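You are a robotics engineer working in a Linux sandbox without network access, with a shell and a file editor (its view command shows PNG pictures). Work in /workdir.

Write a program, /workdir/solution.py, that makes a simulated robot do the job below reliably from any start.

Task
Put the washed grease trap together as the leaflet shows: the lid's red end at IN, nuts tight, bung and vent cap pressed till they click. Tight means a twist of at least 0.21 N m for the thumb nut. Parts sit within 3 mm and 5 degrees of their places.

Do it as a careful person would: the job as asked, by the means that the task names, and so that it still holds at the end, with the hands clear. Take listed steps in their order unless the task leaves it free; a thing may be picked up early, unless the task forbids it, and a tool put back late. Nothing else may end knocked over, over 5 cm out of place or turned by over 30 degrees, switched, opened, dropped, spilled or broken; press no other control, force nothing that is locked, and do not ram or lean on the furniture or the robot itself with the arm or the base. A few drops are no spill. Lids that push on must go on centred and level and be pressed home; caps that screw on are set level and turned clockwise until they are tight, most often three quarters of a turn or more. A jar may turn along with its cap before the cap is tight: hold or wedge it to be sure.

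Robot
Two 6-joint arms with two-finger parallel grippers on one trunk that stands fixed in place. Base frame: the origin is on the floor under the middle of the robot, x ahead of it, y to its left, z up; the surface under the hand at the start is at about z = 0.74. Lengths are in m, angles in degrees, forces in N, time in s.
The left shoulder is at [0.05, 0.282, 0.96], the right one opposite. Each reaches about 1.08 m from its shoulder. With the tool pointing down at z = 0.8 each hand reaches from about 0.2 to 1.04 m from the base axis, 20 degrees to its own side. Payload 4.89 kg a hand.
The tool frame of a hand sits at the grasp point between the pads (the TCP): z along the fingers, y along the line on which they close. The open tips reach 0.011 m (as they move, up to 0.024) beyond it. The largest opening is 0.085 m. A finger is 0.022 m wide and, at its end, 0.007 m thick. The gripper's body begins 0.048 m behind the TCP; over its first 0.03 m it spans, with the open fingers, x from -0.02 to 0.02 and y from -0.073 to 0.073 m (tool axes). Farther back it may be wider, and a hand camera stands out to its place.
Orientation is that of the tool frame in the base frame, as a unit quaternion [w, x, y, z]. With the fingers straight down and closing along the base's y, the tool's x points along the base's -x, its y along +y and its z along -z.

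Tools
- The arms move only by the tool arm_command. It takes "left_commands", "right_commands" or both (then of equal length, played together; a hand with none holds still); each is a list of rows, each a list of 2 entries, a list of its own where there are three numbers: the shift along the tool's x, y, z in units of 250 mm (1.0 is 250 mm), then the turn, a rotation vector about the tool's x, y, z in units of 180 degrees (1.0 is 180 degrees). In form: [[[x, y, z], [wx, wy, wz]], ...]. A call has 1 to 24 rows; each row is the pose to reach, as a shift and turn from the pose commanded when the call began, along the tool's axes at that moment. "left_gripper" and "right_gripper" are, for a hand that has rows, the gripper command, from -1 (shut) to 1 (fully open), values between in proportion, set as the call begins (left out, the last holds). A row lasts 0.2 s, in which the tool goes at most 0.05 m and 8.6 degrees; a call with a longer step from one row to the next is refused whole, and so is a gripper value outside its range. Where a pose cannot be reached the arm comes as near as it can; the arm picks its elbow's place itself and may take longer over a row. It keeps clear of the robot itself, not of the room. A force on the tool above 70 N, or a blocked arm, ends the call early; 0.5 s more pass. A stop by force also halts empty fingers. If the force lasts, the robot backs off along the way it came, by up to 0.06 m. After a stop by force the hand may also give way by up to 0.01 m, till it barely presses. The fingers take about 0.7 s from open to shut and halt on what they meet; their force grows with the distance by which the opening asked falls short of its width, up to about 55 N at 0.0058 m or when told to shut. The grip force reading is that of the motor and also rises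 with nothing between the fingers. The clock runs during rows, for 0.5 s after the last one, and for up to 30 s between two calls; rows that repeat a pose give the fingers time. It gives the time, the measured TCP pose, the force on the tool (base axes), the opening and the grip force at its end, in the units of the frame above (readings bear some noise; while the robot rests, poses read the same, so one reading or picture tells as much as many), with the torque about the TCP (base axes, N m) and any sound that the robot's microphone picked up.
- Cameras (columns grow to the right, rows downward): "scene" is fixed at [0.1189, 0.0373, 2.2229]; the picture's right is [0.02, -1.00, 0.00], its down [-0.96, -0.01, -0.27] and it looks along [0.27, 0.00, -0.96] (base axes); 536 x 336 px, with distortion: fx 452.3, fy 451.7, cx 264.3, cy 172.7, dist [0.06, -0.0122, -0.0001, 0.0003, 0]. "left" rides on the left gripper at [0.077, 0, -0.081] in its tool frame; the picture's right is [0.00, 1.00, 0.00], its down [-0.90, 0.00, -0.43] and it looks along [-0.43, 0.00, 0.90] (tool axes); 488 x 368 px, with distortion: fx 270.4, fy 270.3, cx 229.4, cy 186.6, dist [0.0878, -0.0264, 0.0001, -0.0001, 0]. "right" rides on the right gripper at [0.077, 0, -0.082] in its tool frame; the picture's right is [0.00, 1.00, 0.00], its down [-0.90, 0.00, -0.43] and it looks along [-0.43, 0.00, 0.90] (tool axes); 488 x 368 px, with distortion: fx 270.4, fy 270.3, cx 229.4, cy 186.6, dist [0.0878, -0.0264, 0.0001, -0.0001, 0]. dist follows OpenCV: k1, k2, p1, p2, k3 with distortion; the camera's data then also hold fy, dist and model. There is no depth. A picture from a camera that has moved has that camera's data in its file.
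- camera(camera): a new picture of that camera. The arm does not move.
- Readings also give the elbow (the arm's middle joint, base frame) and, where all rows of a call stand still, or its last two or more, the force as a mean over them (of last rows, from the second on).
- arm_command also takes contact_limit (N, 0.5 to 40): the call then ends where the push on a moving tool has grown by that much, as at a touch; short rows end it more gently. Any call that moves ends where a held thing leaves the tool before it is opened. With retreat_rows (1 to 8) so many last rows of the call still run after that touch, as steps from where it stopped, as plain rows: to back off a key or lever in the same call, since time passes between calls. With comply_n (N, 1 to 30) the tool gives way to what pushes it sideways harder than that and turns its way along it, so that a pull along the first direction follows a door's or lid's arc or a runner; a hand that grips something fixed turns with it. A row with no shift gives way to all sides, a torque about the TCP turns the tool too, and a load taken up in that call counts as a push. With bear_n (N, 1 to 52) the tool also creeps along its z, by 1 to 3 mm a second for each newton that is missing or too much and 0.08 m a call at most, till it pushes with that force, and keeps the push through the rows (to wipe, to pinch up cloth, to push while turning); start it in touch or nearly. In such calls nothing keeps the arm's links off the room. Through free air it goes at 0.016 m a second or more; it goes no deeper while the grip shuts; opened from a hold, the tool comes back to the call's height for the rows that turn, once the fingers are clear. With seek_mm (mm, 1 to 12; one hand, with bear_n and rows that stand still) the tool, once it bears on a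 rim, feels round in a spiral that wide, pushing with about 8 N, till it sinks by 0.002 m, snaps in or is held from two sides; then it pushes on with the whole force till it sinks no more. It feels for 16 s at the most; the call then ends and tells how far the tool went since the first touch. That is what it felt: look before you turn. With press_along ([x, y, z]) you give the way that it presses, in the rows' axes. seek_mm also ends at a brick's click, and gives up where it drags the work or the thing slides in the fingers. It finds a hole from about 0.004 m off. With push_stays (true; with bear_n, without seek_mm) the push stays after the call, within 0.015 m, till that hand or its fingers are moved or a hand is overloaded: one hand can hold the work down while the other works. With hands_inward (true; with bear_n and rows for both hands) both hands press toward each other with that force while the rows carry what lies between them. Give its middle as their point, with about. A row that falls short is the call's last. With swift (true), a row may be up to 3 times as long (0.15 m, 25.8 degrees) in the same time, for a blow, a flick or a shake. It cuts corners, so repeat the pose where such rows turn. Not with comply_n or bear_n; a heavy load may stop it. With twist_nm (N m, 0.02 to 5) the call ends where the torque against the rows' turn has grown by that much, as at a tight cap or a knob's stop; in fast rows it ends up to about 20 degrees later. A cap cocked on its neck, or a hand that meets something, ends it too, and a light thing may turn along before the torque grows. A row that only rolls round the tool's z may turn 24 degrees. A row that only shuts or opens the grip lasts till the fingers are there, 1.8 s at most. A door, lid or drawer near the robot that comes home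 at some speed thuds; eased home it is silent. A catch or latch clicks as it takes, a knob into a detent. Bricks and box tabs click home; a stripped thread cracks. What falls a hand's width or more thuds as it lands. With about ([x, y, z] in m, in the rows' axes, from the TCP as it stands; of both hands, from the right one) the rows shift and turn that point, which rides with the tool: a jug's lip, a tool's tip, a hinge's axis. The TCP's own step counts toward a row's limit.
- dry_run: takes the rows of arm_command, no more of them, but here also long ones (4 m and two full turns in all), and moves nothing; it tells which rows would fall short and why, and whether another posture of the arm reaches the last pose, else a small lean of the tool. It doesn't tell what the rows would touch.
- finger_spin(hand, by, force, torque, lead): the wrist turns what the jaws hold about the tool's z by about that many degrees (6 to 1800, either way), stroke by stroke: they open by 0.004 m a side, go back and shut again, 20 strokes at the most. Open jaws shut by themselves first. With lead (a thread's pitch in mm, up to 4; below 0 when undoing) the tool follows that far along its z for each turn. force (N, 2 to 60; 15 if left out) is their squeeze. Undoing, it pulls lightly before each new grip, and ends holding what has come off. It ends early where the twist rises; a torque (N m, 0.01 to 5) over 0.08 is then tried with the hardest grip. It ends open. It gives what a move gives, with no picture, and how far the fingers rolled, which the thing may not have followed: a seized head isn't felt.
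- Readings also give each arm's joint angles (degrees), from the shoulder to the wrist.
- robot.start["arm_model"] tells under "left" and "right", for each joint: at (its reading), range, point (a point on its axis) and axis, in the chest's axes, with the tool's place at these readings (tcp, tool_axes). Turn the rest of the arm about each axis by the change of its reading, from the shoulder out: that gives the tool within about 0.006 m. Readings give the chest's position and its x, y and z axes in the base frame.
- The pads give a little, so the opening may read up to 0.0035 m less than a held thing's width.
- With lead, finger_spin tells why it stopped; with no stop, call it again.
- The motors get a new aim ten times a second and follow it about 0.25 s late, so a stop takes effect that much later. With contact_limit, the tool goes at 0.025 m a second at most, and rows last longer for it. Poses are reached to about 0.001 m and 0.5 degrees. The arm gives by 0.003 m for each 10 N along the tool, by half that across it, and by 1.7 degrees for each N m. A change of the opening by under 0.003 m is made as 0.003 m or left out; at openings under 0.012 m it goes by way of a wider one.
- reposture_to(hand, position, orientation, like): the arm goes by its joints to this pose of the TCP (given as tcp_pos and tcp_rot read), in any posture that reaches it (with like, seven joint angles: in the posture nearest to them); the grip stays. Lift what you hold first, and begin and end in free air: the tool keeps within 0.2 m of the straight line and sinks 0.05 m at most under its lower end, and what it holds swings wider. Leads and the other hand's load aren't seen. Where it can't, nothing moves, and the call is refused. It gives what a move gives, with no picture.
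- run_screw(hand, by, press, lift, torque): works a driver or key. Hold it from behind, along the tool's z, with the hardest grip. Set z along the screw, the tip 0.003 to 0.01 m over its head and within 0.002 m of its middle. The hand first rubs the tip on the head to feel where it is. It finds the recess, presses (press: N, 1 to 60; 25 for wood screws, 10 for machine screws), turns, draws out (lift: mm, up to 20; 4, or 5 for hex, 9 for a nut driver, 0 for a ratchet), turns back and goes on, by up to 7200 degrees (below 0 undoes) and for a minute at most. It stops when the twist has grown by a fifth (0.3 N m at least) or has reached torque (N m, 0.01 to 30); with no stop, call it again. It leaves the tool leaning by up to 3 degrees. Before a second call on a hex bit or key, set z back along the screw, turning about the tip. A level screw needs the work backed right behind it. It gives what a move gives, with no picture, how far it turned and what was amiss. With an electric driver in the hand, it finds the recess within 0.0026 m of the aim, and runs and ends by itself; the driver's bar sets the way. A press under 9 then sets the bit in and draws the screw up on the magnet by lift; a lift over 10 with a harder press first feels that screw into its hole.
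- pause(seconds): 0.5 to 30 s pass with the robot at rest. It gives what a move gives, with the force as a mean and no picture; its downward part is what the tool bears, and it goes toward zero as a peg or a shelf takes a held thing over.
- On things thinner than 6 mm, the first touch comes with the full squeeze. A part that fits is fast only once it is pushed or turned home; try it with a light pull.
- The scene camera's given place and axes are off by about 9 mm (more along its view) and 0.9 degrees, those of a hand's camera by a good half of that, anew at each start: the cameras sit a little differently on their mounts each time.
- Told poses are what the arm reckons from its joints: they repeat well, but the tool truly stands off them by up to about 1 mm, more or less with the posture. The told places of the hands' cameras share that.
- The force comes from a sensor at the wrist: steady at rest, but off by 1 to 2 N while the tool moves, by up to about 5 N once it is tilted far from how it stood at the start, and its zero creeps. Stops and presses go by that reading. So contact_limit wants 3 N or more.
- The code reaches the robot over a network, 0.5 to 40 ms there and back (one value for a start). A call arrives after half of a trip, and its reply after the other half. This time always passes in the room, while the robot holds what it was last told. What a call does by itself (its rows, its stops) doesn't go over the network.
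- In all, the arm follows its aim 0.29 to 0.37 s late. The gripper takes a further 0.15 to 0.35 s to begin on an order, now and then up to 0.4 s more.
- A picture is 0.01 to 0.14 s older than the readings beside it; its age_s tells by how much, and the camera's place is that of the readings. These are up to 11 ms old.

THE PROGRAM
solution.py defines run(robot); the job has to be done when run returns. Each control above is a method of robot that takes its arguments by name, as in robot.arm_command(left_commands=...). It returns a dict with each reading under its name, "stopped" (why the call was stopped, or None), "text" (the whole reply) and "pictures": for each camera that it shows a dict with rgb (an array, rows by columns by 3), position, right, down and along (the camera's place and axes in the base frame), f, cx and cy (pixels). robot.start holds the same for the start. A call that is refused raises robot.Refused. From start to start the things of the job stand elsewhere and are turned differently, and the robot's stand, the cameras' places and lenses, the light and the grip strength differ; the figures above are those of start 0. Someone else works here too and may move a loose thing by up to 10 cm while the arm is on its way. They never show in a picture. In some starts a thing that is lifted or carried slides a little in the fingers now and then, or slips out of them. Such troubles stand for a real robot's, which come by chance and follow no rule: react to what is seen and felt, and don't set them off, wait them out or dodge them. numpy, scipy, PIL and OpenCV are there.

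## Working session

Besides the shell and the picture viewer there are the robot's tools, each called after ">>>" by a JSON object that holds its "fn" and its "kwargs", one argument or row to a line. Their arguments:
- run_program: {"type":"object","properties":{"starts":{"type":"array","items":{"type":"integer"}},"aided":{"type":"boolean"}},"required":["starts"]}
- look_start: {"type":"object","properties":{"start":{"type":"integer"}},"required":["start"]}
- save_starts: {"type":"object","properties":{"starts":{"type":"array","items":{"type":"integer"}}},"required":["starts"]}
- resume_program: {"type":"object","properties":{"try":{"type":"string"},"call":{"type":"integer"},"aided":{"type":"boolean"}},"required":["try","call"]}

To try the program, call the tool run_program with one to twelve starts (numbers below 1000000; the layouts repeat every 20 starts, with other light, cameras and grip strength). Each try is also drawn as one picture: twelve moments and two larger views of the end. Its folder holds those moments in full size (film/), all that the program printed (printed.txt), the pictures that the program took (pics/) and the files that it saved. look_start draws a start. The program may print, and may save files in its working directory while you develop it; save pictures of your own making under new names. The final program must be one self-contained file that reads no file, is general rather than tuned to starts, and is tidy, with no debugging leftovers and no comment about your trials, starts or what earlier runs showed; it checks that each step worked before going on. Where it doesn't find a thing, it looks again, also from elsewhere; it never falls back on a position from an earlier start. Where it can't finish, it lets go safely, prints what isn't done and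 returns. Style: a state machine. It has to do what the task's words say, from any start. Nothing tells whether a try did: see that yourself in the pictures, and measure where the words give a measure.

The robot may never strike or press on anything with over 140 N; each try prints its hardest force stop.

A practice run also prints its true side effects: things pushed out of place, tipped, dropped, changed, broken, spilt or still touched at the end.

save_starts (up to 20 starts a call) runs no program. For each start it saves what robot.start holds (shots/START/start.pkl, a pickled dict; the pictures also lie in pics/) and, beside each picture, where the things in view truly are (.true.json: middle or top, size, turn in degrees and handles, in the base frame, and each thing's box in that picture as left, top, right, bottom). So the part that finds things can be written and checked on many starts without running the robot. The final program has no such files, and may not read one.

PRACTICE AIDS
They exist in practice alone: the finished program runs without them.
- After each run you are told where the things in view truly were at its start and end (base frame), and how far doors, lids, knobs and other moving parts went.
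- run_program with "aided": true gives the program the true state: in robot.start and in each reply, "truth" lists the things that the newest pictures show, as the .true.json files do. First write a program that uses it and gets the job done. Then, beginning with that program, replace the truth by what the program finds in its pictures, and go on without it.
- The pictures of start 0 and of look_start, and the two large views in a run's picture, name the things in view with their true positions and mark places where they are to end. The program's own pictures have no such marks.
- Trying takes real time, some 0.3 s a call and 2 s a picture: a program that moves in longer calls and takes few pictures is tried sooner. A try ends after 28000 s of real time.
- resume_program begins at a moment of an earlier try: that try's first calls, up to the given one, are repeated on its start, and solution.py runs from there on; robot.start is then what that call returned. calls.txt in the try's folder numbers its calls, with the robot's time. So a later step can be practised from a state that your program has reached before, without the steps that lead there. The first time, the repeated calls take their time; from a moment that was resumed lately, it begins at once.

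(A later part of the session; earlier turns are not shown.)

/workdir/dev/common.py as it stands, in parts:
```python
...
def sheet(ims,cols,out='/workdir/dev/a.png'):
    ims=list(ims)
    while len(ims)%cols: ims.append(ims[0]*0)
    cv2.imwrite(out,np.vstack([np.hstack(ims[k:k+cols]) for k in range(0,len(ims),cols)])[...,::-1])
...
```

>>> {"fn": "run_program", "kwargs": {
  "starts": [512,513,514,515,516,517,518,519,520,521,522,523]
}}

```text
start 512: the program ran to its end; ended at 1608 s after 601 calls; force stops 0; side effects: none; picture: runs/033_start512/film.png
truly, at the start (base frame, m): grease trap tank middle [0.672, 0.301, 0.819], turned -86.0 degrees; baffle plate middle [0.579, -0.086, 0.811], turned -96.0 degrees; weir plate middle [0.584, -0.044, 0.811], turned -96.0 degrees; baffle plate middle [0.575, -0.126, 0.811], turned -96.0 degrees; scrap basket middle [0.581, 0.064, 0.787], turned 91.0 degrees; standpipe middle [0.417, -0.125, 0.772], turned -140.0 degrees; pipe hood middle [0.441, 0.027, 0.764], turned 113.0 degrees; grease trap lid middle [0.623, 0.611, 0.764], turned -3.0 degrees; thumb nut middle [0.398, 0.445, 0.748], turned -108.0 degrees; thumb nut middle [0.486, 0.4, 0.748], turned 61.0 degrees; thumb nut middle [0.521, 0.212, 0.748], turned -179.0 degrees; thumb nut middle [0.496, 0.327, 0.748], turned -157.0 degrees; inspection bung middle [0.431, 0.296, 0.75], turned 102.0 degrees; vent cap middle [0.393, 0.111, 0.752], turned -56.0 degrees; baffle holder middle [0.58, -0.084, 0.758], turned -96.0 degrees; bearing ring middle [0.525, -0.23, 0.744], turned -90.0 degrees
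truly, at the end (base frame, m): grease trap tank middle [0.671, 0.301, 0.819], turned -87.0 degrees; grease trap lid middle [0.671, 0.302, 0.905], turned -87.0 degrees; thumb nut middle [0.758, 0.417, 0.893], turned -154.0 degrees; thumb nut middle [0.772, 0.197, 0.893], turned 17.0 degrees; thumb nut middle [0.584, 0.186, 0.893], turned 151.0 degrees; thumb nut middle [0.571, 0.405, 0.893], turned -160.0 degrees; inspection bung middle [0.666, 0.401, 0.889], turned 166.0 degrees; vent cap middle [0.677, 0.202, 0.898], turned -67.0 degrees
done: standpipe on the outlet stub
done: hood on the standpipe
done: weir in the middle slot
baffle in the slot towards OUT: it slipped out of the fingers
done: baffle in the slot towards OUT
done: baffle in the slot towards IN
done: basket on its ledges
done: lid with its red end at IN
done: thumb nut 1 tight
done: thumb nut 2 tight
done: thumb nut 3 tight
done: thumb nut 4 tight
done: bung clicked in
done: vent cap clicked on
the grease trap is put together

start 513: the program ran to its end; ended at 1630 s after 617 calls; force stops 0; side effects: none; picture: runs/033_start513/film.png
truly, at the start (base frame, m): grease trap tank middle [0.611, 0.234, 0.819], turned -90.0 degrees; baffle plate middle [0.605, -0.153, 0.811], turned -121.0 degrees; weir plate middle [0.627, -0.117, 0.811], turned -121.0 degrees; baffle plate middle [0.584, -0.187, 0.811], turned -121.0 degrees; scrap basket middle [0.596, 0.011, 0.787], turned -90.0 degrees; standpipe middle [0.485, -0.066, 0.772], turned 173.0 degrees; pipe hood middle [0.405, -0.119, 0.764], turned 58.0 degrees; grease trap lid middle [0.549, 0.55, 0.764], turned 11.0 degrees; thumb nut middle [0.472, 0.378, 0.748], turned 78.0 degrees; thumb nut middle [0.417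, 0.332, 0.748], turned 70.0 degrees; thumb nut middle [0.398, 0.278, 0.748], turned -40.0 degrees; thumb nut middle [0.404, 0.221, 0.748], turned 30.0 degrees; inspection bung middle [0.46, 0.054, 0.75], turned -80.0 degrees; vent cap middle [0.386, 0.131, 0.752], turned -50.0 degrees; baffle holder middle [0.606, -0.151, 0.758], turned -121.0 degrees; bearing ring middle [0.525, -0.28, 0.744], turned -90.0 degrees
truly, at the end (base frame, m): grease trap tank middle [0.611, 0.233, 0.819], turned -90.0 degrees; grease trap lid middle [0.61, 0.232, 0.905], turned -90.0 degrees; thumb nut middle [0.517, 0.123, 0.893], turned 39.0 degrees; thumb nut middle [0.705, 0.123, 0.893], turned 4.0 degrees; thumb nut middle [0.705, 0.343, 0.893], turned -61.0 degrees; thumb nut middle [0.517, 0.343, 0.893], turned 59.0 degrees; inspection bung middle [0.61, 0.332, 0.889], turned -95.0 degrees; vent cap middle [0.61, 0.132, 0.898], turned -66.0 degrees
done: standpipe on the outlet stub
done: hood on the standpipe
weir in the middle slot: it slipped out of the fingers
done: weir in the middle slot
done: baffle in the slot towards OUT
done: baffle in the slot towards IN
basket on its ledges: the hand met something on its way
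done: basket on its ledges
done: lid with its red end at IN
done: thumb nut 1 tight
done: thumb nut 2 tight
done: thumb nut 3 tight
done: thumb nut 4 tight
done: bung clicked in
done: vent cap clicked on
the grease trap is put together

start 514: the program ran to its end; ended at 2549 s after 995 calls; force stops 0; side effects: none; picture: runs/033_start514/film.png
truly, at the start (base frame, m): grease trap tank middle [0.496, 0.183, 0.819], turned -91.0 degrees; baffle plate middle [0.547, -0.231, 0.811], turned -67.0 degrees; weir plate middle [0.531, -0.192, 0.811], turned -67.0 degrees; baffle plate middle [0.563, -0.268, 0.811], turned -67.0 degrees; scrap basket middle [0.548, -0.072, 0.787], turned -107.0 degrees; standpipe middle [0.414, -0.063, 0.772], turned -61.0 degrees; pipe hood middle [0.355, -0.151, 0.764], turned -169.0 degrees; grease trap lid middle [0.501, 0.517, 0.764], turned 6.0 degrees; thumb nut middle [0.349, 0.356, 0.748], turned -78.0 degrees; thumb nut middle [0.354, 0.296, 0.748], turned 74.0 degrees; thumb nut middle [0.341, 0.207, 0.748], turned -163.0 degrees; thumb nut middle [0.28, 0.164, 0.748], turned 102.0 degrees; inspection bung middle [0.33, 0.079, 0.75], turned 99.0 degrees; vent cap middle [0.296, -0.062, 0.752], turned 133.0 degrees; baffle holder middle [0.546, -0.229, 0.758], turned -67.0 degrees; filter cup middle [0.535, -0.37, 0.755], turned -90.0 degrees
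truly, at the end (base frame, m): grease trap tank middle [0.496, 0.183, 0.819], turned -91.0 degrees; grease trap lid middle [0.497, 0.182, 0.905], turned -91.0 degrees; thumb nut middle [0.404, 0.295, 0.893], turned -117.0 degrees; thumb nut middle [0.4, 0.075, 0.893], turned -61.0 degrees; thumb nut middle [0.592, 0.291, 0.893], turned 171.0 degrees; thumb nut middle [0.588, 0.071, 0.893], turned 95.0 degrees; inspection bung middle [0.498, 0.282, 0.889], turned 114.0 degrees; vent cap middle [0.496, 0.082, 0.898], turned 132.0 degrees
standpipe on the outlet stub: the standpipe is not between the fingers
done: standpipe on the outlet stub
done: hood on the standpipe
done: weir in the middle slot
done: baffle in the slot towards OUT
done: baffle in the slot towards IN
done: basket on its ledges
done: lid with its red end at IN
done: thumb nut 1 tight
done: thumb nut 2 tight
done: thumb nut 3 tight
thumb nut 4 tight: it slipped out of the fingers
thumb nut 4 tight: it slipped out of the fingers
thumb nut 4 tight: it slipped out of the fingers
thumb nut 4 tight: the fingers did not close on it
done: thumb nut 4 tight
done: bung clicked in
done: vent cap clicked on
the grease trap is put together

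start 515: the program ran to its end; ended at 2000 s after 915 calls; force stops 0; side effects: none; picture: runs/033_start515/film.png
truly, at the start (base frame, m): grease trap tank middle [0.632, 0.298, 0.819], turned 55.0 degrees; baffle plate middle [0.685, -0.148, 0.811], turned -82.0 degrees; weir plate middle [0.68, -0.107, 0.811], turned -82.0 degrees; baffle plate middle [0.691, -0.188, 0.811], turned -82.0 degrees; scrap basket middle [0.581, 0.011, 0.787], turned 110.0 degrees; standpipe middle [0.403, -0.065, 0.772], turned -134.0 degrees; pipe hood middle [0.526, -0.157, 0.764], turned -7.0 degrees; grease trap lid middle [0.573, 0.621, 0.764], turned -2.0 degrees; thumb nut middle [0.406, 0.418, 0.748], turned -119.0 degrees; thumb nut middle [0.406, 0.331, 0.748], turned -45.0 degrees; thumb nut middle [0.395, 0.266, 0.748], turned 3.0 degrees; thumb nut middle [0.386, 0.207, 0.748], turned 57.0 degrees; inspection bung middle [0.405, 0.137, 0.75], turned 87.0 degrees; vent cap middle [0.379, 0.078, 0.752], turned -30.0 degrees; baffle holder middle [0.685, -0.146, 0.758], turned -82.0 degrees; bearing ring middle [0.525, -0.28, 0.744], turned -90.0 degrees
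truly, at the end (base frame, m): grease trap tank middle [0.632, 0.298, 0.819], turned 55.0 degrees; baffle plate middle [0.685, -0.148, 0.811], turned -82.0 degrees; weir plate middle [0.68, -0.107, 0.811], turned -82.0 degrees; baffle plate middle [0.691, -0.188, 0.811], turned -82.0 degrees; scrap basket middle [0.581, 0.011, 0.787], turned 110.0 degrees; standpipe middle [0.631, 0.316, 0.764], turned -31.0 degrees; pipe hood middle [0.526, -0.157, 0.764], turned -7.0 degrees; grease trap lid middle [0.573, 0.621, 0.764], turned -2.0 degrees; thumb nut middle [0.406, 0.418, 0.748], turned -119.0 degrees; thumb nut middle [0.406, 0.331, 0.748], turned -45.0 degrees; thumb nut middle [0.395, 0.266, 0.748], turned 3.0 degrees; thumb nut middle [0.386, 0.207, 0.748], turned 57.0 degrees; inspection bung middle [0.405, 0.137, 0.75], turned 87.0 degrees; vent cap middle [0.379, 0.078, 0.752], turned -30.0 degrees
standpipe on the outlet stub: it slipped out of the fingers
standpipe on the outlet stub: the standpipe is not in sight
standpipe on the outlet stub: the standpipe is not in sight
standpipe on the outlet stub: the standpipe is not in sight
standpipe on the outlet stub: the standpipe is not in sight
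standpipe on the outlet stub: the standpipe is not in sight
standpipe on the outlet stub: the standpipe is not in sight
standpipe on the outlet stub: the standpipe is not in sight
not done: standpipe on the outlet stub
not done: hood on the standpipe
not done: weir in the middle slot
not done: baffle in the slot towards OUT
not done: baffle in the slot towards IN
not done: basket on its ledges
not done: lid with its red end at IN
not done: thumb nut 1 tight
not done: thumb nut 2 tight
not done: thumb nut 3 tight
not done: thumb nut 4 tight
not done: bung clicked in
not done: vent cap clicked on

start 516: the program ran to its end; ended at 1685 s after 660 calls; force stops 0; side effects: none; picture: runs/033_start516/film.png
truly, at the start (base frame, m): grease trap tank middle [0.544, 0.131, 0.819], turned -87.0 degrees; baffle plate middle [0.64, -0.274, 0.811], turned -99.0 degrees; weir plate middle [0.646, -0.232, 0.811], turned -99.0 degrees; baffle plate middle [0.633, -0.313, 0.811], turned -99.0 degrees; scrap basket middle [0.659, -0.139, 0.787], turned 84.0 degrees; standpipe middle [0.38, -0.095, 0.772], turned 170.0 degrees; pipe hood middle [0.471, -0.173, 0.764], turned -15.0 degrees; grease trap lid middle [0.503, 0.459, 0.764], turned 8.0 degrees; thumb nut middle [0.374, 0.242, 0.748], turned 112.0 degrees; thumb nut middle [0.314, 0.258, 0.748], turned -148.0 degrees; thumb nut middle [0.349, 0.172, 0.748], turned 15.0 degrees; thumb nut middle [0.396, 0.099, 0.748], turned 34.0 degrees; inspection bung middle [0.353, -0.022, 0.75], turned 95.0 degrees; vent cap middle [0.316, -0.105, 0.752], turned -43.0 degrees; grease trap leaflet middle [0.828, 0.24, 0.873], turned -100.0 degrees; bearing ring middle [0.475, -0.38, 0.744], turned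 -90.0 degrees
truly, at the end (base frame, m): grease trap tank middle [0.544, 0.132, 0.819], turned -88.0 degrees; grease trap lid middle [0.544, 0.133, 0.905], turned -88.0 degrees; thumb nut middle [0.633, 0.245, 0.893], turned 116.0 degrees; thumb nut middle [0.445, 0.238, 0.893], turned -162.0 degrees; thumb nut middle [0.642, 0.026, 0.893], turned -21.0 degrees; thumb nut middle [0.455, 0.018, 0.893], turned -30.0 degrees; inspection bung middle [0.54, 0.233, 0.889], turned 37.0 degrees; vent cap middle [0.548, 0.033, 0.898], turned -40.0 degrees
done: standpipe on the outlet stub
done: hood on the standpipe
done: weir in the middle slot
done: baffle in the slot towards OUT
done: baffle in the slot towards IN
done: basket on its ledges
done: lid with its red end at IN
done: thumb nut 1 tight
done: thumb nut 2 tight
done: thumb nut 3 tight
done: thumb nut 4 tight
bung clicked in: the hand met something on its way
done: bung clicked in
done: vent cap clicked on
the grease trap is put together

start 517: the program ran to its end; ended at 1625 s after 625 calls; force stops 0; side effects: none; picture: runs/033_start517/film.png
truly, at the start (base frame, m): grease trap tank middle [0.659, 0.246, 0.819], turned -94.0 degrees; baffle plate middle [0.752, -0.15, 0.811], turned -69.0 degrees; weir plate middle [0.737, -0.11, 0.811], turned -69.0 degrees; baffle plate middle [0.766, -0.187, 0.811], turned -69.0 degrees; scrap basket middle [0.582, -0.017, 0.787], turned -91.0 degrees; standpipe middle [0.448, -0.043, 0.772], turned -119.0 degrees; pipe hood middle [0.483, -0.179, 0.764], turned 94.0 degrees; grease trap lid middle [0.64, 0.589, 0.764], turned -1.0 degrees; thumb nut middle [0.486, 0.38, 0.748], turned 53.0 degrees; thumb nut middle [0.501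, 0.317, 0.748], turned 78.0 degrees; thumb nut middle [0.439, 0.26, 0.748], turned 61.0 degrees; thumb nut middle [0.509, 0.225, 0.748], turned 104.0 degrees; inspection bung middle [0.481, 0.149, 0.75], turned -63.0 degrees; vent cap middle [0.487, 0.056, 0.752], turned 146.0 degrees; knurled nut middle [0.495, -0.28, 0.749], turned 90.0 degrees; bearing ring middle [0.575, -0.28, 0.744], turned -90.0 degrees
truly, at the end (base frame, m): grease trap tank middle [0.658, 0.246, 0.819], turned -94.0 degrees; grease trap lid middle [0.658, 0.245, 0.905], turned -93.0 degrees; thumb nut middle [0.745, 0.13, 0.893], turned 0.0 degrees; thumb nut middle [0.571, 0.362, 0.893], turned 73.0 degrees; thumb nut middle [0.557, 0.142, 0.893], turned 29.0 degrees; thumb nut middle [0.759, 0.35, 0.893], turned 111.0 degrees; inspection bung middle [0.664, 0.345, 0.889], turned -37.0 degrees; vent cap middle [0.652, 0.145, 0.898], turned 112.0 degrees
done: standpipe on the outlet stub
done: hood on the standpipe
done: weir in the middle slot
baffle in the slot towards OUT: it slipped out of the fingers
done: baffle in the slot towards OUT
done: baffle in the slot towards IN
done: basket on its ledges
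done: lid with its red end at IN
done: thumb nut 1 tight
done: thumb nut 2 tight
done: thumb nut 3 tight
done: thumb nut 4 tight
done: bung clicked in
done: vent cap clicked on
the grease trap is put together

start 518: the program ran to its end; ended at 1525 s after 551 calls; force stops 0; side effects: none; picture: runs/033_start518/film.png
truly, at the start (base frame, m): grease trap tank middle [0.627, 0.216, 0.819], turned -88.0 degrees; baffle plate middle [0.69, -0.168, 0.811], turned -102.0 degrees; weir plate middle [0.699, -0.127, 0.811], turned -102.0 degrees; baffle plate middle [0.682, -0.207, 0.811], turned -102.0 degrees; scrap basket middle [0.674, -0.022, 0.787], turned -96.0 degrees; standpipe middle [0.535, -0.007, 0.772], turned 73.0 degrees; pipe hood middle [0.553, -0.113, 0.764], turned -84.0 degrees; grease trap lid middle [0.699, 0.527, 0.764], turned 176.0 degrees; thumb nut middle [0.491, 0.468, 0.748], turned -167.0 degrees; thumb nut middle [0.428, 0.386, 0.748], turned -60.0 degrees; thumb nut middle [0.467, 0.231, 0.748], turned -92.0 degrees; thumb nut middle [0.41, 0.31, 0.748], turned -180.0 degrees; inspection bung middle [0.451, 0.139, 0.75], turned 0.0 degrees; vent cap middle [0.474, -0.009, 0.752], turned 118.0 degrees; knurled nut middle [0.495, -0.28, 0.749], turned 90.0 degrees; bearing ring middle [0.575, -0.28, 0.744], turned -90.0 degrees
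truly, at the end (base frame, m): grease trap tank middle [0.626, 0.216, 0.819], turned -88.0 degrees; grease trap lid middle [0.626, 0.216, 0.905], turned -88.0 degrees; thumb nut middle [0.716, 0.33, 0.893], turned 146.0 degrees; thumb nut middle [0.725, 0.11, 0.893], turned -107.0 degrees; thumb nut middle [0.537, 0.102, 0.893], turned -141.0 degrees; thumb nut middle [0.528, 0.322, 0.893], turned 171.0 degrees; inspection bung middle [0.621, 0.316, 0.889], turned 77.0 degrees; vent cap middle [0.63, 0.116, 0.898], turned 105.0 degrees
done: standpipe on the outlet stub
done: hood on the standpipe
done: weir in the middle slot
done: baffle in the slot towards OUT
done: baffle in the slot towards IN
done: basket on its ledges
done: lid with its red end at IN
done: thumb nut 1 tight
done: thumb nut 2 tight
done: thumb nut 3 tight
done: thumb nut 4 tight
done: bung clicked in
done: vent cap clicked on
the grease trap is put together

start 519: the program ran to its end; ended at 1860 s after 773 calls; force stops 0; side effects: none; picture: runs/033_start519/film.png
truly, at the start (base frame, m): grease trap tank middle [0.435, 0.17, 0.819], turned -89.0 degrees; baffle plate middle [0.566, -0.21, 0.811], turned -62.0 degrees; weir plate middle [0.546, -0.173, 0.811], turned -62.0 degrees; baffle plate middle [0.585, -0.245, 0.811], turned -62.0 degrees; scrap basket middle [0.454, -0.064, 0.787], turned -92.0 degrees; standpipe middle [0.328, -0.154, 0.772], turned 15.0 degrees; pipe hood middle [0.317, -0.262, 0.764], turned -141.0 degrees; grease trap lid middle [0.445, 0.515, 0.764], turned -1.0 degrees; thumb nut middle [0.25, 0.365, 0.748], turned 67.0 degrees; thumb nut middle [0.291, 0.276, 0.748], turned 50.0 degrees; thumb nut middle [0.29, 0.215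, 0.748], turned -141.0 degrees; thumb nut middle [0.249, 0.155, 0.748], turned 90.0 degrees; inspection bung middle [0.262, 0.006, 0.75], turned 82.0 degrees; vent cap middle [0.233, -0.101, 0.752], turned -163.0 degrees; grease trap leaflet middle [0.688, 0.123, 0.873], turned -84.0 degrees; baffle holder middle [0.565, -0.208, 0.758], turned -62.0 degrees
truly, at the end (base frame, m): grease trap tank middle [0.435, 0.17, 0.819], turned -89.0 degrees; grease trap lid middle [0.436, 0.17, 0.905], turned -89.0 degrees; thumb nut middle [0.34, 0.278, 0.893], turned 55.0 degrees; thumb nut middle [0.342, 0.058, 0.893], turned -9.0 degrees; thumb nut middle [0.528, 0.281, 0.893], turned -94.0 degrees; thumb nut middle [0.53, 0.061, 0.893], turned 80.0 degrees; inspection bung middle [0.435, 0.27, 0.889], turned 97.0 degrees; vent cap middle [0.437, 0.07, 0.898], turned -163.0 degrees
standpipe on the outlet stub: the standpipe is not where it was
done: standpipe on the outlet stub
done: hood on the standpipe
done: weir in the middle slot
done: baffle in the slot towards OUT
baffle in the slot towards IN: the baffle is not where it was
done: baffle in the slot towards IN
done: basket on its ledges
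done: lid with its red end at IN
done: thumb nut 1 tight
done: thumb nut 2 tight
done: thumb nut 3 tight
done: thumb nut 4 tight
done: bung clicked in
done: vent cap clicked on
the grease trap is put together

start 520: the program ran to its end; ended at 1656 s after 677 calls; force stops 0; side effects: none; picture: runs/033_start520/film.png
truly, at the start (base frame, m): grease trap tank middle [0.61, 0.13, 0.819], turned -80.0 degrees; baffle plate middle [0.695, -0.255, 0.811], turned -81.0 degrees; weir plate middle [0.688, -0.214, 0.811], turned -81.0 degrees; baffle plate middle [0.702, -0.295, 0.811], turned -81.0 degrees; scrap basket middle [0.656, -0.122, 0.787], turned -83.0 degrees; standpipe middle [0.515, -0.189, 0.772], turned 74.0 degrees; pipe hood middle [0.41, -0.141, 0.764], turned -2.0 degrees; grease trap lid middle [0.559, 0.474, 0.764], turned 165.0 degrees; thumb nut middle [0.447, 0.275, 0.748], turned -107.0 degrees; thumb nut middle [0.441, 0.213, 0.748], turned 73.0 degrees; thumb nut middle [0.371, 0.229, 0.748], turned 106.0 degrees; thumb nut middle [0.409, 0.096, 0.748], turned 72.0 degrees; inspection bung middle [0.424, -0.009, 0.75], turned 79.0 degrees; vent cap middle [0.407, -0.076, 0.752], turned -14.0 degrees; baffle holder middle [0.695, -0.253, 0.758], turned -81.0 degrees; bearing ring middle [0.525, -0.38, 0.744], turned -90.0 degrees
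truly, at the end (base frame, m): grease trap tank middle [0.61, 0.13, 0.819], turned -80.0 degrees; grease trap lid middle [0.609, 0.129, 0.905], turned -81.0 degrees; thumb nut middle [0.684, 0.254, 0.893], turned -62.0 degrees; thumb nut middle [0.535, 0.006, 0.893], turned -12.0 degrees; thumb nut middle [0.721, 0.037, 0.893], turned 75.0 degrees; thumb nut middle [0.499, 0.223, 0.893], turned 77.0 degrees; inspection bung middle [0.592, 0.227, 0.889], turned 73.0 degrees; vent cap middle [0.625, 0.03, 0.898], turned -5.0 degrees
done: standpipe on the outlet stub
done: hood on the standpipe
done: weir in the middle slot
done: baffle in the slot towards OUT
done: baffle in the slot towards IN
done: basket on its ledges
done: lid with its red end at IN
done: thumb nut 1 tight
done: thumb nut 2 tight
done: thumb nut 3 tight
done: thumb nut 4 tight
done: bung clicked in
done: vent cap clicked on
the grease trap is put together

start 521: the program ran to its end; ended at 1611 s after 591 calls; force stops 0; side effects: none; picture: runs/033_start521/film.png
truly, at the start (base frame, m): grease trap tank middle [0.57, 0.189, 0.819], turned -83.0 degrees; baffle plate middle [0.596, -0.213, 0.811], turned -96.0 degrees; weir plate middle [0.6, -0.172, 0.811], turned -96.0 degrees; baffle plate middle [0.592, -0.253, 0.811], turned -96.0 degrees; scrap basket middle [0.617, -0.062, 0.787], turned -103.0 degrees; standpipe middle [0.37, -0.221, 0.772], turned 21.0 degrees; pipe hood middle [0.46, -0.081, 0.764], turned -140.0 degrees; grease trap lid middle [0.485, 0.529, 0.764], turned -5.0 degrees; thumb nut middle [0.383, 0.366, 0.748], turned -16.0 degrees; thumb nut middle [0.395, 0.313, 0.748], turned 1.0 degrees; thumb nut middle [0.414, 0.202, 0.748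], turned 89.0 degrees; thumb nut middle [0.322, 0.2, 0.748], turned -57.0 degrees; inspection bung middle [0.39, 0.062, 0.75], turned 80.0 degrees; vent cap middle [0.388, -0.109, 0.752], turned 30.0 degrees; baffle holder middle [0.596, -0.211, 0.758], turned -96.0 degrees; bearing ring middle [0.475, -0.33, 0.744], turned -90.0 degrees
truly, at the end (base frame, m): grease trap tank middle [0.569, 0.189, 0.819], turned -83.0 degrees; grease trap lid middle [0.57, 0.189, 0.905], turned -83.0 degrees; thumb nut middle [0.462, 0.286, 0.893], turned 6.0 degrees; thumb nut middle [0.649, 0.309, 0.893], turned -32.0 degrees; thumb nut middle [0.49, 0.068, 0.893], turned 46.0 degrees; thumb nut middle [0.676, 0.091, 0.893], turned -92.0 degrees; inspection bung middle [0.558, 0.288, 0.889], turned 56.0 degrees; vent cap middle [0.582, 0.09, 0.898], turned 36.0 degrees
done: standpipe on the outlet stub
done: hood on the standpipe
done: weir in the middle slot
done: baffle in the slot towards OUT
done: baffle in the slot towards IN
done: basket on its ledges
done: lid with its red end at IN
done: thumb nut 1 tight
done: thumb nut 2 tight
done: thumb nut 3 tight
done: thumb nut 4 tight
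done: bung clicked in
done: vent cap clicked on
the grease trap is put together

start 522: the program ran to its end; ended at 1583 s after 630 calls; force stops 0; side effects: none; picture: runs/033_start522/film.png
truly, at the start (base frame, m): grease trap tank middle [0.463, 0.074, 0.819], turned -93.0 degrees; baffle plate middle [0.498, -0.325, 0.811], turned -82.0 degrees; weir plate middle [0.492, -0.284, 0.811], turned -82.0 degrees; baffle plate middle [0.503, -0.365, 0.811], turned -82.0 degrees; scrap basket middle [0.513, -0.173, 0.787], turned -87.0 degrees; standpipe middle [0.285, -0.167, 0.772], turned 175.0 degrees; pipe hood middle [0.293, -0.31, 0.764], turned 164.0 degrees; grease trap lid middle [0.489, 0.389, 0.764], turned 175.0 degrees; thumb nut middle [0.279, 0.169, 0.748], turned 76.0 degrees; thumb nut middle [0.22, 0.208, 0.748], turned 100.0 degrees; thumb nut middle [0.286, 0.106, 0.748], turned 158.0 degrees; thumb nut middle [0.253, 0.029, 0.748], turned 0.0 degrees; inspection bung middle [0.266, -0.03, 0.75], turned 16.0 degrees; vent cap middle [0.229, -0.147, 0.752], turned 173.0 degrees; baffle holder middle [0.497, -0.323, 0.758], turned -82.0 degrees; filter cup middle [0.485, -0.47, 0.755], turned -90.0 degrees
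truly, at the end (base frame, m): grease trap tank middle [0.462, 0.074, 0.819], turned -93.0 degrees; grease trap lid middle [0.461, 0.073, 0.905], turned -93.0 degrees; thumb nut middle [0.562, 0.179, 0.893], turned 68.0 degrees; thumb nut middle [0.363, -0.031, 0.893], turned 43.0 degrees; thumb nut middle [0.551, -0.041, 0.893], turned 138.0 degrees; thumb nut middle [0.374, 0.188, 0.893], turned 14.0 degrees; inspection bung middle [0.466, 0.173, 0.889], turned -2.0 degrees; vent cap middle [0.457, -0.027, 0.898], turned -174.0 degrees
done: standpipe on the outlet stub
done: hood on the standpipe
done: weir in the middle slot
done: baffle in the slot towards OUT
done: baffle in the slot towards IN
done: basket on its ledges
done: lid with its red end at IN
done: thumb nut 1 tight
done: thumb nut 2 tight
done: thumb nut 3 tight
thumb nut 4 tight: the right arm fell short of its aim
done: thumb nut 4 tight
done: bung clicked in
done: vent cap clicked on
the grease trap is put together

start 523: the program ran to its end; ended at 2172 s after 855 calls; force stops 0; side effects: trap cowl on the floor; picture: runs/033_start523/film.png
truly, at the start (base frame, m): grease trap tank middle [0.544, 0.196, 0.819], turned -89.0 degrees; baffle plate middle [0.6, -0.21, 0.811], turned -117.0 degrees; weir plate middle [0.619, -0.172, 0.811], turned -117.0 degrees; baffle plate middle [0.582, -0.246, 0.811], turned -117.0 degrees; scrap basket middle [0.573, -0.048, 0.787], turned -88.0 degrees; standpipe middle [0.371, -0.011, 0.772], turned -77.0 degrees; pipe hood middle [0.441, -0.116, 0.764], turned -47.0 degrees; grease trap lid middle [0.512, 0.517, 0.764], turned -5.0 degrees; thumb nut middle [0.359, 0.328, 0.748], turned 101.0 degrees; thumb nut middle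 [0.393, 0.271, 0.748], turned 173.0 degrees; thumb nut middle [0.339, 0.241, 0.748], turned 101.0 degrees; thumb nut middle [0.387, 0.15, 0.748], turned 103.0 degrees; inspection bung middle [0.357, 0.065, 0.75], turned -4.0 degrees; vent cap middle [0.317, -0.108, 0.752], turned 80.0 degrees; baffle holder middle [0.601, -0.208, 0.758], turned -117.0 degrees; filter cup middle [0.585, -0.37, 0.755], turned -90.0 degrees
truly, at the end (base frame, m): grease trap tank middle [0.544, 0.197, 0.819], turned -89.0 degrees; grease trap lid middle [0.544, 0.198, 0.905], turned -89.0 degrees; thumb nut middle [0.448, 0.305, 0.893], turned 63.0 degrees; thumb nut middle [0.452, 0.085, 0.893], turned 122.0 degrees; thumb nut middle [0.64, 0.088, 0.893], turned 96.0 degrees; thumb nut middle [0.636, 0.308, 0.893], turned 108.0 degrees; inspection bung middle [0.542, 0.298, 0.889], turned 87.0 degrees
standpipe on the outlet stub: the standpipe is not where it was
done: standpipe on the outlet stub
done: hood on the standpipe
done: weir in the middle slot
done: baffle in the slot towards OUT
done: baffle in the slot towards IN
done: basket on its ledges
done: lid with its red end at IN
done: thumb nut 1 tight
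done: thumb nut 2 tight
done: thumb nut 3 tight
done: thumb nut 4 tight
done: bung clicked in
vent cap clicked on: it slipped out of the fingers
vent cap clicked on: the vent cap is not in sight
vent cap clicked on: the vent cap is not in sight
vent cap clicked on: the vent cap is not in sight
vent cap clicked on: the vent cap is not in sight
vent cap clicked on: the vent cap is not in sight
vent cap clicked on: the vent cap is not in sight
vent cap clicked on: the vent cap is not in sight
not done: vent cap clicked on
```

```bash
cd /workdir; cp solution.py dev/clean_033.py; grep -n "left the tool" runs/033_start5*/calls.txt | cut -c1-220 | head -20; echo; head -c 600 runs/033_start515/calls.txt; echo; sed -n 24,42p runs/033_start515/calls.txt | cut -c1-200; ls runs/033_start515/pics | wc -l; ls runs/033_start515/pics | head -30
```

```text
1 2.9 s arm_command
2 5.1 s arm_command
3 5.1 s camera
4 6.8 s arm_command
5 6.8 s camera
6 9.9 s arm_command
7 9.9 s camera
8 13.0 s arm_command
9 13.0 s camera
10 16.1 s arm_command
11 16.1 s camera
12 19.3 s arm_command
13 21.8 s arm_command
14 21.8 s camera
15 23.4 s arm_command
16 23.4 s camera
17 26.5 s arm_command
18 26.5 s camera
19 29.6 s arm_command
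20 29.6 s camera
21 32.6 s arm_command
22 32.6 s camera
23 39.8 s arm_command
24 41.2 s arm_command
25 42.5 s arm_command
26 42.5 s camera
27 46.1 s arm_command
28 47.5 s arm_command
29 48.8 s arm_command
30 48.8 s camera
31 56.3 s arm_co
24 41.2 s arm_command
25 42.5 s arm_command
26 42.5 s camera
27 46.1 s arm_command
28 47.5 s arm_command
29 48.8 s arm_command
30 48.8 s camera
31 56.3 s arm_command
32 56.3 s dry_run
33 60.2 s arm_command
34 66.1 s arm_command
35 67.4 s arm_command
36 67.4 s camera
37 68.6 s arm_command
38 70.9 s arm_command
39 72.1 s arm_command
40 72.1 s camera
41 74.2 s arm_command
42 77.7 s arm_command
360
000_left.json
000_left.png
000_right.json
000_right.png
000_scene.json
000_scene.png
004_left.json
004_left.png
006_left.json
006_left.png
008_left.json
008_left.png
011_left.json
011_left.png
013_left.json
013_left.png
017_right.json
017_right.png
019_right.json
019_right.png
022_right.json
022_right.png
024_right.json
024_right.png
027_right.json
027_right.png
032_right.json
032_right.png
037_right.json
037_right.png
```

View /workdir/runs/033_start515/film.png

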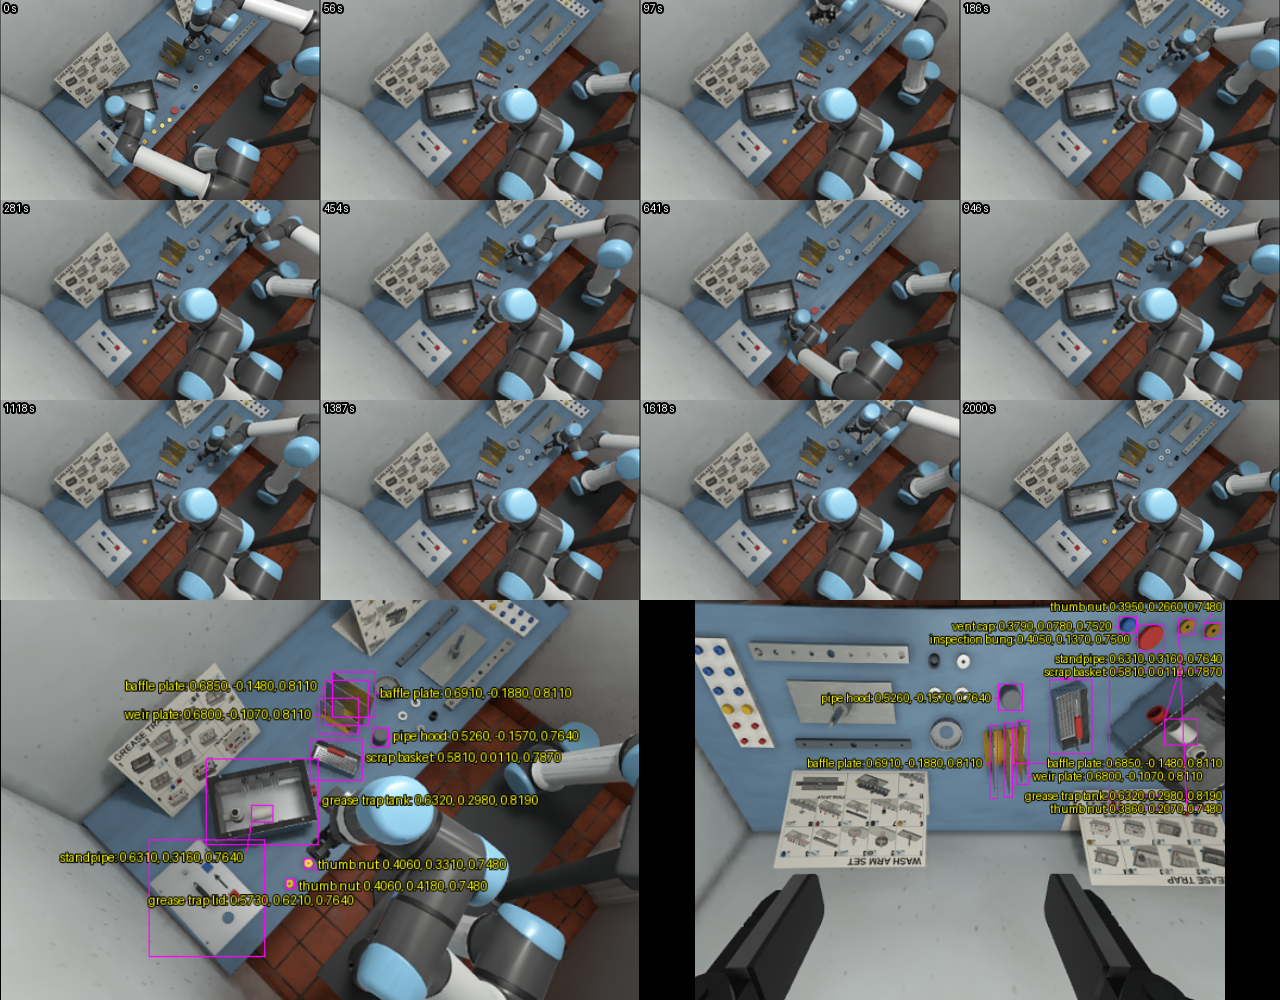

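```bash
cd /workdir; sed -n 42,58p runs/033_start515/calls.txt | tr '\n' ';'; echo; ls runs/033_start515/pics/*.png | sed -n 14,24p | xargs -n1 basename | tr '\n' ' '; echo; for f in runs/0[23]*/log.txt; do grep -B3 "slipped out" $f | grep -v "^--" | awk -v f=$f '/carry|insert|stand_up|grip|check|tighten|put_back/{s=$0} /slipped out/{print f, s, "->", $1, $3, $4}'; done 2>/dev/null | cut -c1-110 | tail -40
```

```text
42 77.7 s arm_command;43 82.0 s arm_command;44 84.4 s arm_command;45 84.4 s camera;46 86.1 s arm_command;47 86.1 s camera;48 88.2 s arm_command;49 91.5 s arm_command;50 91.5 s camera;51 93.2 s arm_command;52 93.2 s camera;53 97.1 s arm_command;54 98.5 s arm_command;55 99.8 s arm_command;56 99.8 s camera;57 103.4 s arm_command;58 104.8 s arm_command;
032_right.png 037_right.png 045_left.png 050_left.png 057_left.png 059_left.png 063_right.png 065_right.png 070_right.png 075_right.png 082_right.png 
runs/021_start402/log.txt [776] carry  -> [778] thumb nut
runs/021_start406/log.txt [259] carry  -> [261] baffle in
runs/021_start408/log.txt [200] carry  -> [202] weir in
runs/021_start408/log.txt [247] carry  -> [249] weir in
runs/021_start411/log.txt [1558] carry  -> [1562] vent cap
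runs/026_start408/log.txt  -> [350] tipping thumb
runs/026_start419/log.txt [1804] carry  -> [1810] lid: it
runs/028_start414/log.txt [589] carry  -> [593] vent cap:
runs/028_start414/log.txt [589] carry  -> [1223] it slipped
runs/030_start11/log.txt [778] grip  -> [797] thumb nut:
runs/030_start13/log.txt [988] stand_up  -> [1012] thumb nut:
runs/030_start13/log.txt [2403] stand_up  -> [2442] vent cap:
runs/030_start3/log.txt [613] carry  -> [614] weir: it
runs/030_start7/log.txt [959] carry  -> [962] basket: it
runs/030_start7/log.txt [1255] stand_up  -> [1287] thumb nut:
runs/030_start7/log.txt [1439] stand_up  -> [1480] thumb nut:
runs/032_start506/log.txt [575] carry  -> [576] thumb nut
```

```bash
cd /workdir; cat > /tmp/t.py <<'EOF'
from common import *
d='../runs/033_start515/pics/'
ims=[cv2.imread(d+n+'.png')[::-1,::-1,::-1] for n in ('008_left','011_left','013_left')]
ims=[cv2.resize(cv2.getRectSubPix(np.ascontiguousarray(i),(300,250),(255,240)),None,fx=2,fy=2,interpolation=cv2.INTER_CUBIC) for i in ims]
for n in ('004_left','057_left','059_left'):
    i=cv2.imread(d+n+'.png')[::-1,::-1,::-1]; ims.append(cv2.resize(np.ascontiguousarray(i),(600,500)))
sheet(ims,3)
EOF
dev/py /tmp/t.py; cat dev/x5.py; cat dev/h_res.py; cat dev/t22.py
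```

```text
def toss(J,rng):
    a=J.arm; k=J.step.kind; a.rise(TRAVEL,step=.03); m=J.tank.frame.p
    for n in range(1500):
        ang=rng.uniform(0,360); d=rot('z',ang)[:,0]; q=d/max(abs(d[0])/.142,abs(d[1])/.087)
        out=np.array([np.sign(q[0]),0,0]) if abs(q[0])>.1419 else np.array([0,np.sign(q[1]),0])
        p=J.tank.frame(q+out*(k.size[0]+rng.uniform(.02,.04))); p[2]=TABLE+k.grip_height*.7+rng.uniform(.02,.05); o=J.tank.frame.R@out
        pitch=rng.choice([-60,-50,45,35]); t=tool_at(p,np.degrees(np.arctan2(o[1],o[0]))+180*(pitch>0)+rng.uniform(-25,25),pitch)
        if p[0]>m[0]+.03 or min(x.gap(np.array([[p[0],p[1],TABLE+.002]])) for x in J.loose+J.bounds)<k.size[0]+.02: continue
        if strain(a,k,t,k.opening,J.obstacles()+J.bounds,RUN_IN)<25 and J.can_dare(a,[backed_off(t,RUN_IN)],TRAVEL) and J.can_do(a,[t],TRAVEL): break
    else: log('no toss'); return
    e=backed_off(t,RUN_IN); a.reach(e.at_height(TRAVEL)); a.move(e,t,step=.02); a.set_fingers(k.opening); log('TOSS',k.name,J.tank.frame.local(p)*1e3,tool_angles(t)); a.move(e)
    raise Lost('tossed')
def go(J):
    rng=np.random.default_rng(int(J.robot.start['pictures']['left']['f']*1e4)); res=[]
    J.find_tank()
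    for kind in (NUT,CAP,BUNG,HOOD,PIPE):
        st=next(s for s in STEPS if s.kind is kind); J.todo=[st]+[s for s in STEPS if s is not st]
        state=State.NEXT_STEP; tossed=False; force=rng.random()<.6; J.upset=False; n0=J.still_needed(kind)
        while state is not State.WITHDRAW:
            try:
                if state is State.CARRY:
                    if tossed: J.put_back(); J.arm.rise(TRAVEL); J.loose.append(J.thing); break
                    tossed=True; toss(J,rng)
                if tossed and force and (state is State.STAND_UP or state is State.APPROACH and J.thing in J.loose and J.leads is not None and J.now=='examine'):
                    force=False; J.loose=[t for t in J.loose if t is not J.thing]; state=State.DRAG; log('FORCED')
                state=getattr(J,state.name.lower())()
            except (Setback,J.robot.Refused) as e:
                log('##',f'{kind.name}: {e}'); state=J.after_setback(state,e)
                if J.setbacks>3 and state is State.RECOVER and J.held is None: J.recover(); state=State.WITHDRAW
        res.append(f'{kind.name}:{"FAIL" if state is State.WITHDRAW else "ok"}/{J.shifts}/{J.setbacks}')
    _print(' '.join(res))
# resume harness: builds the Job from truth; define go(J) in the next file
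def run(robot):
    global SPY,JOB
    SPY=Spy(robot); JOB=Job(SPY); JOB.verbose=True; JOB.now=''
    for a in JOB.arms: a.camera_in_tool=CAMERA_IN_TOOL if 0 else a.camera_in_tool
    try: go(JOB)
    except Exception: _print(traceback.format_exc()[-500:])
    finally:
        open('log.txt','w').write('\n'.join(LOG)+'\n')
        out=[]
        for v in SPY.pics:
            d=dict(vars(v)); d['light']=cv2.imencode('.png',(255*d['light']**(1/GAMMA)+.5).astype(np.uint8))[1]; d['free']=cv2.imencode('.png',d['free'])[1]
            for k in('told','tool'): d[k]=(d[k].p,d[k].R)
            out.append(d)
        pickle.dump(out,open('views.pkl','wb'))
from t21 import *
rng=np.random.default_rng(int(sys.argv[1])); stat={}
for s in map(int,sys.argv[2:]):
    for kind in (NUT,NUT,NUT,BUNG,CAP):
        J=job_of(s); m=J.tank.frame.p; left=m[1]+.48
        while J.step.kind is not kind:
            ts=[t for t in J.loose if t.kind is J.step.kind]
            if ts: J.loose.remove(ts[0])
            J.todo.pop(0)
        src=[t for t in J.loose if t.kind is kind]
        if not src: continue
        src=src[rng.integers(len(src))]; J.loose.remove(src)
        J.bounds=[Thing(WALL,Frame((m[0],left+WALL.size[1],TABLE))),Thing(LEAFLET,Frame(m+(LEAFLET_BEHIND+LEAFLET.size[0],0,0)))]
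        J.table=np.array([[m[0]-.28,-.5],[.95,-.5],[.95,left],[m[0]-.28,left]],np.float32)
        while 1:
            q=J.tank.frame.local(src.frame.p)+rng.normal(0,.04,3); c=np.clip(q,(-.141,-.086,0),(.141,.086,0)); o=unit((q-c)*(1,1,0))
            p=J.tank.frame(c+o*(kind.size[0]+rng.uniform(.001,.015)))
            if o.any() and all(t.gap(p[None]+.01*UP)>kind.size[0] for t in J.obstacles()): break
        tilt=rng.choice({NUT:[0,40,90,180,180],BUNG:[0,180,90],CAP:[0,90,90,180]}[kind]); th=Thing(kind,Frame.upright(p,rng.uniform(0,360)),float(tilt))
        J.spots=spots_of(J,left); got=None; t0=time.time()
        for t in sorted({next_tilt(th.tilt),th.tilt}):
            for sh in shifts(J.arms,th,t,J.spots,J.obstacles()+J.bounds):
                if dare(J,sh.arm,[backed_off(x,RUN_IN) for x in (sh.take,sh.put)],carry_height(kind)): got=sh; break
            if got: break
        r='take'
        if not got:
            others=J.obstacles()+J.bounds; ways=ways_out(th,J.table,others)
            op=touches(J.arms,kind,th.frame(kind.body.summit(th.tilt)),0.,np.arange(0,360,15.),others,PITCHES+(50.,-50.),run_in=RUN_IN)
            r='drag%d'%tool_angles(op[0][1])[1] if ways and op else 'NONE(%d ways)'%len(ways)
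        stat.setdefault((kind.name,int(tilt)),[]).append(r)
for k in sorted(stat): print(k,' '.join(stat[k]))
```

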